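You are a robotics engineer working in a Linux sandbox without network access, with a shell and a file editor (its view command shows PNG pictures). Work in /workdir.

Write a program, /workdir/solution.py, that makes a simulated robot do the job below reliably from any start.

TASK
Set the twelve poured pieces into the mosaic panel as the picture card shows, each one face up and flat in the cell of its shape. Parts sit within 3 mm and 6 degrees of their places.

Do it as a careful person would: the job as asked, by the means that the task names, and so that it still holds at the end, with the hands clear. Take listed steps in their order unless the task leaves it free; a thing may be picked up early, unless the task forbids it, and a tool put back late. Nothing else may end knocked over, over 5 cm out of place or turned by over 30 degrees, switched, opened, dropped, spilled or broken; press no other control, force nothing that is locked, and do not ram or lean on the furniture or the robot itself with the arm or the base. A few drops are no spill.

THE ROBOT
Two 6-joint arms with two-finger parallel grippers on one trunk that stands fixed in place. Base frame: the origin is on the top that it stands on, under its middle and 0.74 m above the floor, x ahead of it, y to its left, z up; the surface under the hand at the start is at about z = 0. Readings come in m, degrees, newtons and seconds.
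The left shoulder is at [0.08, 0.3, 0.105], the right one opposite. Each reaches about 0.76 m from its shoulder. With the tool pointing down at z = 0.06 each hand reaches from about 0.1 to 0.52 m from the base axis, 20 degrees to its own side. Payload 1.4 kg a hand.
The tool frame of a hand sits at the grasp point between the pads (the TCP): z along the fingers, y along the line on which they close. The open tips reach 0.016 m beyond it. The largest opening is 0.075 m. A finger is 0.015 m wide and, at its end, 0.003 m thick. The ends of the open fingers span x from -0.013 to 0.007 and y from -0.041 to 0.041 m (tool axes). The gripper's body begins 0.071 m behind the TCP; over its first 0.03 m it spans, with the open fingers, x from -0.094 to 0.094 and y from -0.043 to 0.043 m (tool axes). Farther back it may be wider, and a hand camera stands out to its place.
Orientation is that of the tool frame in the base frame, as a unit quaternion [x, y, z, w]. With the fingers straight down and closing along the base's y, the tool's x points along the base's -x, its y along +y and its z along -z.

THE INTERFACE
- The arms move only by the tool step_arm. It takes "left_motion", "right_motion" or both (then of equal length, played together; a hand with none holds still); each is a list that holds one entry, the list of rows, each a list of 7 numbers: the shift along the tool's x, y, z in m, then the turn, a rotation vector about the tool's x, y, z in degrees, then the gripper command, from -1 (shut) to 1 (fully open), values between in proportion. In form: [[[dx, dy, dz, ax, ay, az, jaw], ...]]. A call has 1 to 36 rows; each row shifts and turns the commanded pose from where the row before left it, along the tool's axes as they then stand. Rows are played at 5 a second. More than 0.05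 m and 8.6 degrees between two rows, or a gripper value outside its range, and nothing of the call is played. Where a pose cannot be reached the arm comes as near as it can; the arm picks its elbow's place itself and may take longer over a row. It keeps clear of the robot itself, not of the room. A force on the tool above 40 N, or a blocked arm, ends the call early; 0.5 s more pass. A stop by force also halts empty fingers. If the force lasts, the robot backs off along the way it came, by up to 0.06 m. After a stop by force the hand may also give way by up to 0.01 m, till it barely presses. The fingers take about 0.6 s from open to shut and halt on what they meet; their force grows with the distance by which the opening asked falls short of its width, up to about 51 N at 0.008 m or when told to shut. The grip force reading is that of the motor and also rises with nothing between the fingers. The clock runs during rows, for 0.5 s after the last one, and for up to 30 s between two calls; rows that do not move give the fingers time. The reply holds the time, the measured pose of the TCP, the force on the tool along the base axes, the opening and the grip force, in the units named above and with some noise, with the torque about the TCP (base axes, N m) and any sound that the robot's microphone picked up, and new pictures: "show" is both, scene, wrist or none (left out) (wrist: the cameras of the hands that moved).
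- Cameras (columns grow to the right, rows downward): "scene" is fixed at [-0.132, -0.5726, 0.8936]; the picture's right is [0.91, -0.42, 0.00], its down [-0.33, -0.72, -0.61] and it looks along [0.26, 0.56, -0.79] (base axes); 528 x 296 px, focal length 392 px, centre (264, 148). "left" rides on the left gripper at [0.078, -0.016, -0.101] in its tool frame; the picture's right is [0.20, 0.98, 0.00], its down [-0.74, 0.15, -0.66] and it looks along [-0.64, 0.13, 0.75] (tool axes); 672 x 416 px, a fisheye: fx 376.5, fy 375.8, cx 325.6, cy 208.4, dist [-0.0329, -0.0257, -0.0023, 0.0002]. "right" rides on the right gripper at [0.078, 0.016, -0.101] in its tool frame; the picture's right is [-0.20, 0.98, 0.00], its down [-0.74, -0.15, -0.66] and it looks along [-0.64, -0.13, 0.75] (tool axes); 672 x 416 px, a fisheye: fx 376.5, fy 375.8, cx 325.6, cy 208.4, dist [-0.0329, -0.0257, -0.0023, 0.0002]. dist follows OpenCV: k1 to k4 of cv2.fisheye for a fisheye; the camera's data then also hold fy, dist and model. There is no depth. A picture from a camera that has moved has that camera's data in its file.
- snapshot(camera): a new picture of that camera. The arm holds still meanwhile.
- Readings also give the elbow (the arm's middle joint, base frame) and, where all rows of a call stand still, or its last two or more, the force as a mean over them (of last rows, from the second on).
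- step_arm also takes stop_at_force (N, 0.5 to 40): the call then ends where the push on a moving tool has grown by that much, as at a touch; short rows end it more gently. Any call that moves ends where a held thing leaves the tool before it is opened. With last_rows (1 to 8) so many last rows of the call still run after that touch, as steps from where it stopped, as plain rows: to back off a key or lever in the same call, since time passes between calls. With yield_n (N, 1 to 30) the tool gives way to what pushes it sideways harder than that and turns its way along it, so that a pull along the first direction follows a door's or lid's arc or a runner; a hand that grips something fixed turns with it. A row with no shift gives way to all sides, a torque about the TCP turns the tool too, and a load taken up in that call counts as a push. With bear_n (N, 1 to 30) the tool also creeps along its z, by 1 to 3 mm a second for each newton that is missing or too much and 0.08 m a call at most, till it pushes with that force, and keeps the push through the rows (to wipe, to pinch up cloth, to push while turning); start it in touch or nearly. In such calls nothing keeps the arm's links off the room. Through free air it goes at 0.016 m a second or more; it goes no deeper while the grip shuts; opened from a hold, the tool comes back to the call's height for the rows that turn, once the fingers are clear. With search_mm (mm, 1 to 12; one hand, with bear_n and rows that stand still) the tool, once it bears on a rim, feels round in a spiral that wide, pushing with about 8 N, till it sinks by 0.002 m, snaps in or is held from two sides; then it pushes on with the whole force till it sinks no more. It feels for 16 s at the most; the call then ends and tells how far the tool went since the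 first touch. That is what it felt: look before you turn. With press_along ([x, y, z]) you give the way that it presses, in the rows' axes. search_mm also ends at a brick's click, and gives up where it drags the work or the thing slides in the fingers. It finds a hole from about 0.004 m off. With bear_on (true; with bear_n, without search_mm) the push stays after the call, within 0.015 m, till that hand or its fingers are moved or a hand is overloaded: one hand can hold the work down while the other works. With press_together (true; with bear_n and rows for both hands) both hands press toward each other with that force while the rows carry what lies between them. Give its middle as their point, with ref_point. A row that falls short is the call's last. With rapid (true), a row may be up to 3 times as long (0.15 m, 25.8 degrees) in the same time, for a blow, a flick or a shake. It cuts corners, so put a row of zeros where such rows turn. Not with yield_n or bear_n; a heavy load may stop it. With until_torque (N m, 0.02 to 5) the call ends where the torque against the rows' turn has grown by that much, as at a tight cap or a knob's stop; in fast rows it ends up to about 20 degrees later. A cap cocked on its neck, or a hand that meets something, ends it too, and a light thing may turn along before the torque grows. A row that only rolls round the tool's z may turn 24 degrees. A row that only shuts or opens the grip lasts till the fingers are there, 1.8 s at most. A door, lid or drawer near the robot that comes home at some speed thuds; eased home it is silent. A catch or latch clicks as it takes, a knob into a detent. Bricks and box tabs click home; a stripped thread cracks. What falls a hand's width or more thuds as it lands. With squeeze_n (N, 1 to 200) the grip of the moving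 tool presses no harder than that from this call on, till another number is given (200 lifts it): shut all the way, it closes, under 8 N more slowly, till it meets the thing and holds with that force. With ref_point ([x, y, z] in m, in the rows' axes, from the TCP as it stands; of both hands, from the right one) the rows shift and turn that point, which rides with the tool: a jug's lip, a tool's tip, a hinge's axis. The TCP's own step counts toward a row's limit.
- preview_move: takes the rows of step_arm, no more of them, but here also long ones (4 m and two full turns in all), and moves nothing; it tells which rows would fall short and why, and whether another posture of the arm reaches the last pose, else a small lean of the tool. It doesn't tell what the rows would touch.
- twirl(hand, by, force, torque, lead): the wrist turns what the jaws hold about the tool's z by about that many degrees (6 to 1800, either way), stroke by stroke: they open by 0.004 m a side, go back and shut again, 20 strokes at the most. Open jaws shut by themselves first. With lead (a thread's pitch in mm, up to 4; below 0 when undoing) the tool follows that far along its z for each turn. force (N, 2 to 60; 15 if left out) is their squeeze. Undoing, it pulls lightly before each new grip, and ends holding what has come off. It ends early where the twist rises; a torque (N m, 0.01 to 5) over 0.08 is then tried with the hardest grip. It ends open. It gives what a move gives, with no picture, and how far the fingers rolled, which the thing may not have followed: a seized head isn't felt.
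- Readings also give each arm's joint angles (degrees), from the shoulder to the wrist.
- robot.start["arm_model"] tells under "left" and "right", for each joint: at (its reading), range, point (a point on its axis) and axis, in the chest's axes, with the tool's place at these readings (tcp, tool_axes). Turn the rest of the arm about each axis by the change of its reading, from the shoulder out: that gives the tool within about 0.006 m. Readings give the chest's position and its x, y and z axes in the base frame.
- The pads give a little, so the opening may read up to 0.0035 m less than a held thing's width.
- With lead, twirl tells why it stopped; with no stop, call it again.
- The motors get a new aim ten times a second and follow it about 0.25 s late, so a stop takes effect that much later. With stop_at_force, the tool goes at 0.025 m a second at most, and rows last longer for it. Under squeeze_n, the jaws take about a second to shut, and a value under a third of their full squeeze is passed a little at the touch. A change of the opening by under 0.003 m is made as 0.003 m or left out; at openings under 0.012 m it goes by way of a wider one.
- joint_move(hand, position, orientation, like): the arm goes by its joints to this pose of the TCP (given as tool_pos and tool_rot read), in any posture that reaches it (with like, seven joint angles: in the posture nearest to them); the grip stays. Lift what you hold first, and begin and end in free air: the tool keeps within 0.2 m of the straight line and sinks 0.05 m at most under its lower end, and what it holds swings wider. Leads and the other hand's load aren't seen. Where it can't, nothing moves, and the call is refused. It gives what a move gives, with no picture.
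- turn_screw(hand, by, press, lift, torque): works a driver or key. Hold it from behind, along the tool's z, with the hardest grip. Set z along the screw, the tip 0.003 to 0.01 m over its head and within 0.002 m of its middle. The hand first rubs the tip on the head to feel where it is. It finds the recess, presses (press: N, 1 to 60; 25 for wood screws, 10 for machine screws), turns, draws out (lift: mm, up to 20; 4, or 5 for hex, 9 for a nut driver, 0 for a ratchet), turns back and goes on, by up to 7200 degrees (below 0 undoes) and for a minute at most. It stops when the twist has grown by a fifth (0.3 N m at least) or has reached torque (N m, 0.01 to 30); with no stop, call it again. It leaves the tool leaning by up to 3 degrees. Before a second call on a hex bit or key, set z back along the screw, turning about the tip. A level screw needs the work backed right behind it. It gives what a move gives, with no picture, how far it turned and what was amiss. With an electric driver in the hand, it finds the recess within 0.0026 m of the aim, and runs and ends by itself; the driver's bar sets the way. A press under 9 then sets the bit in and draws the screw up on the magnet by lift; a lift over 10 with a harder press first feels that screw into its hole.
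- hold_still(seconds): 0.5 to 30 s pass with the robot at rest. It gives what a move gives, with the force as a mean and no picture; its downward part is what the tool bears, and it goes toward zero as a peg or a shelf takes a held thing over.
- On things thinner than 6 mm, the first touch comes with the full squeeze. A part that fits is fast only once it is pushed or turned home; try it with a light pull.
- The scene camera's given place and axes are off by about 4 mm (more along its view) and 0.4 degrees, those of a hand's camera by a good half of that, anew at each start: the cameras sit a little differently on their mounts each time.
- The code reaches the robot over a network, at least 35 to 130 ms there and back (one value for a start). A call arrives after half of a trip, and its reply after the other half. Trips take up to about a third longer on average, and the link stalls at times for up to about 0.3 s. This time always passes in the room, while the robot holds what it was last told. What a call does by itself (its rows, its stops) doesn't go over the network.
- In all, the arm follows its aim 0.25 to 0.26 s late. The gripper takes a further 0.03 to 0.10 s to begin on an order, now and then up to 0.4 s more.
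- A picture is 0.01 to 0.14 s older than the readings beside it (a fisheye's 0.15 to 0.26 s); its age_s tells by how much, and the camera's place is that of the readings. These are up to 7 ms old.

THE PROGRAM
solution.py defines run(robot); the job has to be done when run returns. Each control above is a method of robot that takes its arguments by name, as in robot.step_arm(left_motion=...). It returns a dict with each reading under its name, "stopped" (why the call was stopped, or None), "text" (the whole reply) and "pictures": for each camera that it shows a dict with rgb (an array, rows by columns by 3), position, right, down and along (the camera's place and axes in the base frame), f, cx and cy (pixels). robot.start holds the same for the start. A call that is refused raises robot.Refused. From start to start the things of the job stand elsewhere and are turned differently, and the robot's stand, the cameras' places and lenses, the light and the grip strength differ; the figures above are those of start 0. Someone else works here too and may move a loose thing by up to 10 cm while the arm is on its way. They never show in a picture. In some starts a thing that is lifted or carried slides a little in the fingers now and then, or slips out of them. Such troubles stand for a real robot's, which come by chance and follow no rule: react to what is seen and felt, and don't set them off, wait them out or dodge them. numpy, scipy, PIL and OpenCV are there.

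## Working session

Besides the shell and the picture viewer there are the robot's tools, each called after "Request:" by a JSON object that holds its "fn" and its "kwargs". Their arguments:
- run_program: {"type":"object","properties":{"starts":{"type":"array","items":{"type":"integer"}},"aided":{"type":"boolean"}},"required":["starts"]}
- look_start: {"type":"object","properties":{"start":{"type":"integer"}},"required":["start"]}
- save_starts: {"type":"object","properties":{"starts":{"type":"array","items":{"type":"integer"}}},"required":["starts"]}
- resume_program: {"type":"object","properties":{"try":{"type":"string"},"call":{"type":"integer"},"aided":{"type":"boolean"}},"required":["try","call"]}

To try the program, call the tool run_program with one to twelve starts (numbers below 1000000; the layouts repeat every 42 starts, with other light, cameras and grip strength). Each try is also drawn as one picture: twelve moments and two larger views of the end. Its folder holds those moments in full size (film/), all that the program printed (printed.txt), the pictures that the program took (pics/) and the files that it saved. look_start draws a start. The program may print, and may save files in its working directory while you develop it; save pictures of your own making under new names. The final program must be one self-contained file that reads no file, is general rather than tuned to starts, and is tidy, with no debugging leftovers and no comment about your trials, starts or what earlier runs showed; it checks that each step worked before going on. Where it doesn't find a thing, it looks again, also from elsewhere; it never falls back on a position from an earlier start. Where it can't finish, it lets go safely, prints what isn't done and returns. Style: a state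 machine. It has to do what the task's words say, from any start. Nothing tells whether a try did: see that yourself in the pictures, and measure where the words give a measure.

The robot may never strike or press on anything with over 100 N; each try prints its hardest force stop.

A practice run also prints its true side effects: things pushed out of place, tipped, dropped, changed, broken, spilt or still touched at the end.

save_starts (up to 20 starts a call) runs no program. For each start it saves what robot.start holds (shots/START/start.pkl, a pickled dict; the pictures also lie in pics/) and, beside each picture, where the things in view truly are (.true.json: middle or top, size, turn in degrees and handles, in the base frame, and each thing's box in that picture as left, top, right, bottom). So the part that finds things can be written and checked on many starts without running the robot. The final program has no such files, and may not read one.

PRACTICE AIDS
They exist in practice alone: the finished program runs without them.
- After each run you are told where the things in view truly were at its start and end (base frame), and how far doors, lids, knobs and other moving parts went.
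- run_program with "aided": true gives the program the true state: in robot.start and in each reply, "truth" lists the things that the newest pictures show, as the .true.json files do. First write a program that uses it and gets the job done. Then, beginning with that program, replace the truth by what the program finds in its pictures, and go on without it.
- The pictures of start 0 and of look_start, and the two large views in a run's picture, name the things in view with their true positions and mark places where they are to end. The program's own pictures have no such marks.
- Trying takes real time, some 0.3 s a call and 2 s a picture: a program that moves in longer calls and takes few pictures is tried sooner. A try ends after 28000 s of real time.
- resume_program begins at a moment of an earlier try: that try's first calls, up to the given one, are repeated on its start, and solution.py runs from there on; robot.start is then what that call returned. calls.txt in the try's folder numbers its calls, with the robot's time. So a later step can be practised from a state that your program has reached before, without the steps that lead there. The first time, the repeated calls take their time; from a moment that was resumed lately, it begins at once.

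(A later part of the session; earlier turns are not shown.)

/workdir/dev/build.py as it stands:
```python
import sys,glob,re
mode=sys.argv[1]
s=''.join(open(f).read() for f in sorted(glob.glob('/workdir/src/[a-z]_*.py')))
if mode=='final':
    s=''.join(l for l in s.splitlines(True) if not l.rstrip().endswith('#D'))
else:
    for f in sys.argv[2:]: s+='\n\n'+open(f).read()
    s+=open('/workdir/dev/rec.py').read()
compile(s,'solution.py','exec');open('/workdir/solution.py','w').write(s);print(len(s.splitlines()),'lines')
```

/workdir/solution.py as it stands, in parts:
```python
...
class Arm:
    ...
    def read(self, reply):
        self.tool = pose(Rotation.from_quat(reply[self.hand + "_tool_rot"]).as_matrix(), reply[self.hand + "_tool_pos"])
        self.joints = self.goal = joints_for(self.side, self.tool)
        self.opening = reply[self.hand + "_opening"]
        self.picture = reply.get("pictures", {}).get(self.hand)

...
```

```bash
cd /workdir; cat src/a_geometry.py src/b_model.py src/d_arm.py
```

```text
"""Sets the twelve poured pieces into the mosaic panel.

The hand cameras find the panel, the card and the pieces. Each piece is taken by its upper
rim, steered over its cell by sight, let in and looked at again. Lengths are in metres and
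angles in radians unless a name says otherwise; poses are 4 x 4 matrices.
"""
import collections
import contextlib
import copy
import functools
import itertools

import cv2
import numpy as np
from scipy.spatial import ConvexHull
from scipy.spatial.transform import Rotation

cv2.setNumThreads(1)
MM = 0.001
DEG = np.pi / 180


# ---------------------------------------------------------------- poses

def turn(vector):
    return cv2.Rodrigues(np.asarray(vector, float))[0]


def turn_vector(matrix):
    return Rotation.from_matrix(matrix).as_rotvec()


def about_x(a):
    return np.array([[1, 0, 0], [0, np.cos(a), -np.sin(a)], [0, np.sin(a), np.cos(a)]])


def about_y(a):
    return np.array([[np.cos(a), 0, np.sin(a)], [0, 1, 0], [-np.sin(a), 0, np.cos(a)]])


def about_z(a):
    return np.array([[np.cos(a), -np.sin(a), 0], [np.sin(a), np.cos(a), 0], [0, 0, 1]])


def pose(rotation=np.eye(3), position=(0, 0, 0)):
    result = np.eye(4)
    result[:3, :3], result[:3, 3] = rotation, position
    return result


def shift(x=0.0, y=0.0, z=0.0):
    return pose(position=(x, y, z))


def lying(x, y, yaw, z=0.0):
    """The pose of a thing that lies level."""
    return pose(about_z(yaw), (x, y, z))


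def raised(p, by):
    return shift(z=by) @ p


def inverse(p):
    return pose(p[:3, :3].T, -p[:3, :3].T @ p[:3, 3])


def moved(p, points):
    return points @ p[:3, :3].T + p[:3, 3]


def nudged(p, step):
    """A pose after a step (shift, then rotation vector) along its own axes."""
    return p @ pose(turn(step[3:]), step[:3])


def step_between(a, b):
    d = inverse(a) @ b
    return np.r_[d[:3, 3], turn_vector(d[:3, :3])]


def apart(a, b, distance, angle):
    """Whether two poses differ by more than a distance or an angle."""
    step = step_between(a, b)
    return length(step[:3]) > distance or length(step[3:]) > angle


def yaw_of(p):
    return np.arctan2(p[1, 0] - p[0, 1], p[0, 0] + p[1, 1])


def tilt_of(p):
    return np.arccos(np.clip(p[2, 2], -1, 1))


def levelled(p, z=0.0):
    return lying(p[0, 3], p[1, 3], yaw_of(p), z)


def length(vectors):
    return np.linalg.norm(vectors, axis=-1)


def unit(vectors):
    return vectors / (length(vectors)[..., None] + 1e-12)


def at_height(points, z):
    return np.concatenate([points, np.full(points.shape[:-1] + (1,), z)], axis=-1)


def lattice(xs, ys):
    return np.stack(np.meshgrid(xs, ys, indexing="ij"), -1)


def spread(a, b, gap, trim=0.0):
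    """Evenly spaced points from a to b, leaving out a length at either end."""
    span = length(b - a)
    count = max(1, int((span - 2 * trim) / gap) + 1)
    part = np.linspace(trim, span - trim, count) / span if count > 1 else np.array([0.5])
    return a + (b - a) * part[:, None]


class Polygon:
    """A convex outline with its corners listed anticlockwise; side i starts at corner i."""

    def __init__(self, corners):
        self.corners = np.array(corners, float)
        self.ends = np.roll(self.corners, -1, axis=0)
        along = unit(self.ends - self.corners)
        self.normals = np.c_[along[:, 1], -along[:, 0]]
        self.offsets = (self.normals * self.corners).sum(1)

    def outside(self, points):
        """How far points lie beyond the outline; below zero within it."""
        return (points[..., :2] @ self.normals.T - self.offsets).max(-1)

    def inset(self, by):
        pairs = [[i - 1, i] for i in range(len(self.corners))]
        return Polygon([np.linalg.solve(self.normals[p], self.offsets[p] - by) for p in pairs])

    def middle(self):
        weights = self.corners[:, 0] * self.ends[:, 1] - self.corners[:, 1] * self.ends[:, 0]
        return weights @ (self.corners + self.ends) / (3 * weights.sum())

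    def rim(self, gap):
        return np.concatenate([spread(a, b, gap) for a, b in zip(self.corners, self.ends)])

    def fill(self, gap, margin):
        points = lattice(*[np.arange(-0.04, 0.04, gap)] * 2)
        return points[self.outside(points) < -margin]


def rectangle(x, y):
    return Polygon([(-x, -y), (x, -y), (x, y), (-x, y)])


class Solid:
    """A convex body: its faces, and points along its edges for finding it in a picture."""

    def __init__(self, corners, gap=1.5 * MM, trim=1.5 * MM, shortest=4 * MM):
        self.corners = np.array(corners, float)
        hull = ConvexHull(self.corners)
        self.planes = np.unique(hull.equations.round(7), axis=0)
        rows = []
        for face, plane, others in zip(hull.simplices, hull.equations, hull.neighbors):
            for k in range(3):
                left, right = plane[:3], hull.equations[others[k], :3]
                a, b = self.corners[np.delete(face, k)]
                if left @ right < 0.999 and length(b - a) > shortest:
                    along = unit(np.cross(left, right))
                    rows += [(p, along, left, right) for p in spread(a, b, gap, trim)]
        self.edges = np.array(rows).reshape(-1, 4, 3)

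    def outside(self, points):
        return (points @ self.planes[:, :3].T + self.planes[:, 3]).max(-1)

    def hides(self, eye, points, margin=0.0):
        """Which points lie in or behind the body for an eye; all in the body's frame."""
        start = self.planes[:, :3] @ eye + self.planes[:, 3] - margin
        rate = (points - eye) @ self.planes[:, :3].T + 1e-12
        crossing = -start / rate
        enters = np.where(rate < 0, crossing, 0).max(1).clip(0)
        return enters < np.where(rate > 0, crossing, 1).min(1).clip(max=1)

    def top(self, frame, points):
        """How high the body, at a pose, reaches over points of the table."""
        normals = self.planes[:, :3] @ frame[:3, :3].T + 1e-9
        crossing = ((frame[:3, 3] - points * (1, 1, 0)) @ normals.T - self.planes[:, 3]) / normals[:, 2]
        top = np.where(normals[:, 2] > 0, crossing, np.inf).min(-1)
        return top * (top > np.where(normals[:, 2] > 0, -np.inf, crossing).max(-1))


def prism(outline, low, high, bevel=0.0):
    """The corners of an upright prism, its upper edge bevelled."""
    levels = [at_height(outline.corners, low), at_height(outline.corners, high - bevel)]
    return np.concatenate(levels + ([at_height(outline.inset(bevel).corners, high)] if bevel else []))


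def contour(edges, eye):
    """The edge points, with their directions, that make up a body's outline for an eye."""
    sight = eye - edges[:, 0]
    keep = ((sight * edges[:, 2]).sum(1) > 0) & ((sight * edges[:, 3]).sum(1) <= 0)
    return edges[keep, :2]


# ---------------------------------------------------------------- the things of the job

# Where the panel's ribs meet, in mm from its middle, and the junctions round each cell.
JUNCTIONS = dict(
    A=(-100, -75), B=(-49.4, -75), C=(-13.1, -75), D=(53, -75), E=(100, -75), F=(100, -19.3),
    G=(100, 41.35), H=(100, 75), I=(38, 75), J=(-3.2, 75), K=(-57.7, 75), L=(-100, 75),
    M=(-100, 25.8), N=(-100, -22.8), a=(-62.1, 34.15), b=(-46.1, 22.2), c=(-44.8, -14.1),
    d=(-60.85, -28), e=(-8.6, 36), f=(10.2, 15.7), g=(46.7, 19.1), h=(52.5, 29.4),
    i=(59.7, -14.1), j=(42.8, -37.65), k=(0.25, -30.8), l=(-3.7, -24.05))
CELL_RIMS = "ABdN BCklcd CDjk DEFij NdcbaM clfeb lkjigf iFGhg MaKL abeJK efghIJ hGHI".split()

# The picture on the card, row by row from the top: a letter for the hue of each 5 mm
# square, in steps of 15 degrees from a (pink) over f (yellow) and q (blue) to u (violet).
PICTURE = """
    ttuutrqqpoooooomkiijjjkiggffffgffeeeeeee ttuutrrqpoooooomkiijjjkiggffffgfeeeeeeee
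    ttuusqrqoooooonljiijjjkjggfgfgffeeeeeeee tuutsqqqonoooonljiikjjkjggfgfffeeeeeeeee
    uuutsqqqonoooonlkjikkjjkhggggfeeeeeeeeee uuutrqqqonooooomlkjjjkjkigggffeeeeeeeedd
    uuutrqqqpnoooooomlkjjjjjjgggggeeeeeeeedd uuutrqqqpoooooooonmlkjjjkhggggeeeeeeedcc
    uuutsqrqponoooooooonnljjjigggfeeeeeedccc uuttsqqqrpnoooooooooonkjjjggggeeeeeedccc
    uutttrqqqqqonooooooooomjjjggggeeeeeecccc tttttsqqqqqpoonnoooooonjjjggffeeeeedcccc
    tttttsqqqqqqqppppoonoonkjkggggeeeeedcccc qrstttrqqrqqqrqqqppnoonkjkgggfeeeedccccc
    qqqrssrqqqrqqqqrrqpooomjjjgggfeeeedccccc qqqqqqqqqqqrqrqqrqooonljjhgffeeeeedccccc
    qqqqqqqqqqqrqqqqqooolllkigggfeeeedcccccc oopqqqqqqqrqqqqpoooojjkjgggffeeeedcccccc
    ooooopqqqqppoppooomljjkggggfeeeedccccccb oooooooopooppponnmkkjhggggfeeeedccccccba
    ooonnooooopppolklkkjhggggfeeeeedcccccbaa oonooooopoonnmjjkmigffffffeeeedcccccbbaa
    ooooonmmmmmmlkkkihggffffeeeeeecccccbbaaa noonmmljkmllllligggffffeeeeeedcccccbaaaa
    ooomklllmlmmkihhgggggfeeeeeeedccccbaaaaa oonkjllllkljihhggggffeeeeeedcccccbbaaaaa
    oomkikklmkjhggggggffeeeeeeecccccbbaaaabb onljjjjkkiggggggggfeeeeeeeecccdcbaaaaaba
    omkijjjkjhggggggggeeeeeeeedcccccbbaaabaa nmjijijkiggffggggfeeeeeeedcccccbbbaaabaa
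""".split()
HUES = np.array([[ord(letter) - ord("a") for letter in row] for row in PICTURE]) * 15 * DEG

THICKNESS = 16 * MM
BEVEL = 1.2 * MM
INSET = 2.2 * MM
FLOOR = 14 * MM
RIB_TOP = 21 * MM
RIB_SECTION = np.array([(1.28, 14), (1.0, 20.65), (0.75, 20.95)]) * MM
BOARD = rectangle(111.8 * MM, 86.8 * MM)
BOARD_SOLID = Solid([*prism(BOARD, 2.4 * MM, FLOOR, 1.2 * MM), *at_height(BOARD.inset(1.8 * MM).corners, 0)],
                    gap=4 * MM, trim=4 * MM, shortest=0.05)
RIB_FIELD = rectangle(101 * MM, 76 * MM)
RIB_FIELD_SOLID = Solid(prism(RIB_FIELD, FLOOR, RIB_TOP), shortest=1)


def hue_at(points):
    """The picture's hue, as a unit vector, at points of the panel."""
    row = np.clip((75 * MM - points[..., 1]) / (5 * MM), 0, 29).astype(int)
    column = np.clip((100 * MM + points[..., 0]) / (5 * MM), 0, 39).astype(int)
    return np.stack([np.cos(HUES[row, column]), np.sin(HUES[row, column])], -1)


def paint(hues):
    """A hue and its threefold angle, so that a product tells near hues from the same."""
    angle, strength = np.arctan2(hues[..., 1:], hues[..., :1]), length(hues)[..., None]
    return np.concatenate([hues, strength * np.cos(3 * angle), strength * np.sin(3 * angle)], -1)


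def rib_solid(a, b):
    across = unit(np.array([b[1] - a[1], a[0] - b[0]]))
    corners = [(*(end + side * half * across), z) for end in (a, b) for side in (-1, 1) for half, z in RIB_SECTION]
    return Solid(corners, gap=3 * MM, trim=4 * MM, shortest=10 * MM)


RIBS = [[np.array(JUNCTIONS[name]) * MM for name in ends]
        for ends in sorted({min(rim[i - 1], rim[i]) + max(rim[i - 1], rim[i])
                            for rim in CELL_RIMS for i in range(len(rim))})]
RIB_EDGES = np.concatenate([rib_solid(a, b).edges for a, b in RIBS])


class Shape:
    """One piece. Its frame has the panel's axes and lies under its middle.

    Its face and sides are painted, its back is bare. Its rests are the poses in which it can
    lie on a table: face up, face down and, with its face toward x, on a side. Its perches are
    those in which one of its sides has caught on a rib of its cell.
    """

    def __init__(self, rim):
        self.cell = Polygon([np.array(JUNCTIONS[name]) * MM for name in rim])
        middle = self.cell.inset(INSET).middle()
        self.seat = shift(*middle, FLOOR)
        self.outline = outline = Polygon(self.cell.inset(INSET).corners - middle)
        self.solid = Solid(prism(outline, 0, THICKNESS, BEVEL))
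        self.lid = Solid([*at_height(outline.corners, THICKNESS - BEVEL),
                          *at_height(outline.inset(BEVEL).corners, THICKNESS)], gap=2.5 * MM)
        self.core = Solid(prism(outline.inset(0.5 * MM), 0, THICKNESS - 0.6 * MM, BEVEL), shortest=1)
        self.rests = [np.eye(4), pose(about_x(np.pi), (0, 0, THICKNESS))]
        self.perches = []
        face = outline.fill(5 * MM, 2 * MM)
        patches = [(at_height(face, THICKNESS), (0, 0, 1)), (at_height(face, 0), (0, 0, -1))]
        for a, b, (x, y), offset in zip(outline.corners, outline.ends, outline.normals, outline.offsets):
            patches += [(at_height(spread(a, b, 4.5 * MM, 2 * MM), z * THICKNESS), (x, y, 0)) for z in (0.2, 0.5, 0.8)]
            if min((a - b) @ a, (b - a) @ b) > 6 * MM * length(a - b):
                self.rests.append(pose([(0, 0, 1), (-y, x, 0), (-x, -y, 0)], (-THICKNESS / 2, 0, offset)))
            far = -(outline.corners @ (x, y)).min()
            lean = np.arcsin((RIB_TOP - FLOOR) / (far + offset))
            self.perches.append(pose(turn((lean * y, -lean * x, 0)), (2.5 * MM * x, 2.5 * MM * y, far * np.sin(lean))))
        self.skin = np.concatenate([points for points, _ in patches])
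        self.normals = np.concatenate([np.tile(normal, (len(points), 1)) for points, normal in patches])
        self.paint = paint(self.hues(self.skin)) * (self.normals[:, 2:] >= 0)

    def hues(self, points):
        return hue_at(points[..., :2] + self.seat[:2, 3])

    def rest_nearest(self, place):
        return int(np.argmax([place[2, :3] @ rest[2, :3] for rest in self.rests]))

    def misfit(self, place):
        """How far the piece, at a pose on the panel, stands over its seat: sideways, and its highest corner."""
        corners = moved(inverse(self.seat) @ place, at_height(self.outline.corners, 0))
        return self.outline.outside(corners).max(), corners[:, 2].max()


FACE_UP, FACE_DOWN = 0, 1
SHAPES = [Shape(rim) for rim in CELL_RIMS]

# The card leans back from its foot; its frame has x along the foot and y away from the robot.
CARD_SCALE = 1.47
CARD_PICTURE = pose(about_x(60 * DEG), (0, 0, 0.006)) @ shift(y=0.132)
CARD_SECTION = [(0, 0), (0, 0.008), (0.148, 0.265), (0.193, 0)]
CARD_SOLID = Solid([(x, y, z) for x in (-0.21, 0.21) for y, z in CARD_SECTION], shortest=1)
CARD_EDGES = np.array([(moved(CARD_PICTURE, at_height(point * CARD_SCALE, 0)), CARD_PICTURE[:3, :2] @ unit(a - b))
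                       for field in (shape.cell.inset(1.2 * MM) for shape in SHAPES)
                       for a, b in zip(field.corners, field.ends) if length(a - b) > 0.012
                       for point in spread(a, b, 3 * MM, 3 * MM)])
BOTTLE_RADIUS, BOTTLE_HEIGHT = 0.027, 0.186


# ---------------------------------------------------------------- the hand

OPEN = 75 * MM
TIP = 16 * MM
# A finger's cross-sections from the tip upward: z, x from, x to, thickness (mm, tool axes).
FINGER = np.array([(16, -7.2, 5.3, 3.2), (-12.3, -28.5, 6.2, 7.6), (-44, -55, 6.5, 20.4),
                   (-62, -70, 7, 23)]) * MM


def hand_solids(opening):
    """The parts of the hand that its camera sees, in the tool's frame."""
    parts = [[(x, side * (opening / 2 + y), z) for z, *span, thick in FINGER[k:k + 2]
              for x in span for y in (0, thick)] for side in (-1, 1) for k in range(3)]
    wide = max(opening / 2 + 0.024, 0.045)
    parts.append(list(itertools.product((-0.096, 0.006), (-wide, wide), (-0.09, -0.067))))
    return [Solid(corners, shortest=1) for corners in parts]


def finger_contour(opening):
    """Points and directions along the outline of both fingers, as the camera sees it."""
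    (z0, back, front, end), (z1, back1, front1, knee), (z2, _, front2, root) = FINGER[:3]
    chain = np.array([(back1, 0.5 * MM, z1), (back, 0.5 * MM, z0), (front, 0.5 * MM, z0),
                      (front, end, z0), (front1, knee, z1), (front2, root, z2)]) + (0, opening / 2, 0)
    return np.array([(point, side * unit(a - b)) for side in (-1, 1)
                     for a, b in zip(chain[:-1] * (1, side, 1), chain[1:] * (1, side, 1))
                     for point in spread(a, b, 0.5 * MM if length(a - b) < 5 * MM else 2 * MM, 0.7 * MM)])


# ---------------------------------------------------------------- the arms

SIDES = {"left": 1, "right": -1}
DOWN = np.diag([-1.0, 1.0, -1.0])
LOWEST = np.array([-148, -88, 2, -88, 2, -118]) * DEG
HIGHEST = np.array([173, 118, 175, 88, 178, 118]) * DEG
UPPER_ARM, FOREARM, WRIST = 0.264, np.array([0.245, 0, 0.06]), 0.074
WRIST_TO_TOOL = np.array([0.044, 0, 0.1663])
SHOULDER_OFFSET = 0.02
CRANK = np.arctan2(FOREARM[2], FOREARM[0])


def arm_base(side):
    return np.array([0.06, 0.3 * side, 0.105])


def skeleton(side, q):
    """Shoulder, elbow and both wrist joints, and the tool's pose, at six joint angles."""
    r = about_z(-side * q[0])
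    shoulder = arm_base(side) + r[:, 0] * SHOULDER_OFFSET
    r = r @ about_y(q[1])
    elbow = shoulder + r[:, 2] * UPPER_ARM
    r = r @ about_y(q[2] - np.pi / 2)
    bend = elbow + r @ FOREARM
    r = r @ about_y(q[3] - np.pi / 2)
    wrist = bend - r[:, 2] * WRIST
    r = r @ about_x(side * (q[4] - np.pi / 2)) @ about_z(side * q[5]) @ DOWN
    return np.array([shoulder, elbow, bend, wrist]), pose(r, wrist + r @ WRIST_TO_TOOL)


def tool_at(side, q):
    return skeleton(side, q)[1]


def joints_for(side, tool):
    """The joint angles for a tool pose; beyond its reach the arm is taken as stretched."""
    wrist = tool[:3, 3] - tool[:3, :3] @ WRIST_TO_TOOL - arm_base(side)
    bearing = np.arctan2(wrist[1], wrist[0])
    r = about_z(-bearing) @ tool[:3, :3] @ DOWN
    pitch, roll = np.arctan2(r[0, 2], r[2, 2]), -np.arcsin(min(1, max(-1, r[1, 2])))
    out = np.hypot(wrist[0], wrist[1]) - SHOULDER_OFFSET + WRIST * np.sin(pitch)
    up = wrist[2] + WRIST * np.cos(pitch)
    fore = length(FOREARM)
    elbow = np.arccos(min(1, max(-1, (out ** 2 + up ** 2 - UPPER_ARM ** 2 - fore ** 2) / (2 * UPPER_ARM * fore))))
    lift = np.arctan2(out, up) - np.arctan2(fore * np.sin(elbow), UPPER_ARM + fore * np.cos(elbow))
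    return np.array([-side * bearing, lift, elbow + CRANK, pitch + np.pi - lift - elbow - CRANK,
                     np.pi / 2 + side * roll, side * np.arctan2(r[1, 0], r[1, 1])])


def slack(q):
    """How far the joints are from their ends, and the elbow from being nearly straight."""
    return min((q - LOWEST).min(), (HIGHEST - q).min(), (q[2] - CRANK - 15 * DEG) / 2)


def within_range(q):
    """The nearest posture that the joints can take; a stretched arm is drawn in."""
    bend = max(0, CRANK + 15 * DEG - q[2])
    return np.clip(q + bend * np.array([0, -0.5, 1, -0.5, 0, 0]), LOWEST, HIGHEST)


class Interrupted(Exception):
    """A move fell short: something was in the way, the reach ended or the load was lost."""


class Arm:
    """Drives one soft arm to readings of its joints: rows are queued, then played together."""

    FRICTION = np.array([0.15, 0.33, 0.22, 0.27, 0.3, 0.27]) * DEG

    def __init__(self, robot, hand):
        self.robot, self.hand, self.side = robot, hand, SIDES[hand]
        self.sag = np.zeros(6)
        self.rows = []
        self.gap = OPEN
        self.read(robot.start)
        self.aim = self.tool
        axes = np.array([self.picture[name] for name in ("right", "down", "along")]).T
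        self.camera = inverse(self.tool) @ pose(turn(turn_vector(axes)), self.picture["position"])

    def read(self, reply):
        self.tool = pose(Rotation.from_quat(reply[self.hand + "_tool_rot"]).as_matrix(), reply[self.hand + "_tool_pos"])
        self.joints = self.goal = joints_for(self.side, self.tool)
        self.opening = reply[self.hand + "_opening"]
        self.picture = reply.get("pictures", {}).get(self.hand)

    def jump(self, joints):
        """Goes through free air by the joints, after which the commanded pose is known exactly."""
        aim = tool_at(self.side, joints + self.sag)
        self.read(self.robot.joint_move(
            hand=self.hand, position=aim[:3, 3].tolist(), like=np.insert(joints / DEG, 2, 0).tolist(),
            orientation=Rotation.from_matrix(aim[:3, :3]).as_quat().tolist()))
        self.aim = aim

    def row(self, start, end):
        step = step_between(start, end)
        return [*step[:3].tolist(), *(step[3:] / DEG).tolist(), 2 * min(float(self.gap), OPEN) / OPEN - 1]

    def can_follow(self, postures):
        """Whether the robot would take the arm through these postures, 36 at the most."""
        if self.rows:
            self.play(look=False)
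        aims = [self.aim] + [tool_at(self.side, joints) for joints in postures]
        reply = self.robot.preview_move(**{self.hand + "_motion": [list(map(self.row, aims, aims[1:]))]})
        note("preview", reply["text"])  #D
        return "would fall short" not in reply["text"]

    def head_for(self, joints, stride=0.045, rows=1):
        """Queues a straight move, aimed beyond the goal by what friction will hold back."""
        if slack(joints) < -4 * DEG:
            raise Interrupted("the goal is beyond the joints' range")
        heading = np.clip((joints - self.goal) / (0.1 * DEG), -1, 1)
        step = step_between(self.aim, tool_at(self.side, joints + self.sag + self.FRICTION * heading))
        count = max(rows, int(length(step[:3]) / stride) + 1, int(length(step[3:]) / (8.4 * DEG)) + 1)
        aims = [nudged(self.aim, step * k / count) for k in range(count + 1)]
        self.rows += map(self.row, aims, aims[1:])
        self.aim, self.goal = aims[-1], joints

    def wait(self, rows):
        self.rows += [self.row(self.aim, self.aim)] * rows

    def play(self, look=True, free=True):
        """Plays the queued rows and lets the arm settle. In free air it learns how it sags."""
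        self.wait(2)
        rows, self.rows, goal = self.rows, [], self.goal
        while rows:
            part, rows = rows[:36], rows[36:]
            show = "wrist" if look and not rows else "none"
            reply = self.robot.step_arm(**{self.hand + "_motion": [part]}, show=show)
            note("move", self.hand, self.joints, goal, joints_for(self.side, self.aim), self.sag.copy(), free)  #D
            self.read(reply)
            if reply["stopped"] or "out of reach" in reply["text"]:
                self.aim = self.tool
                raise Interrupted(reply["stopped"] or "out of reach")
        short = length((tool_at(self.side, goal) - self.tool)[:3, 3])
        force = length(reply.get(self.hand + "_mean force", reply[self.hand + "_ft_force"]))
        if short > 0.03 or free and short > 3 * MM and force > 7.5:
            raise Interrupted("something is in the way")
        if free:
            self.sag = np.clip(self.sag + 0.6 * (goal - self.joints), -1.7 * DEG, 1.7 * DEG)
```

```bash
cd /workdir; python dev/build.py final; wc -l solution.py; grep -n "#D\|say(\|note(\|truth\|open(" solution.py | head; python -c "import ast;ast.parse(open('solution.py').read())"; cp solution.py /tmp/solution_021.py; cp -r src /tmp/src_021
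```

```text
2203 lines
2203 solution.py
```

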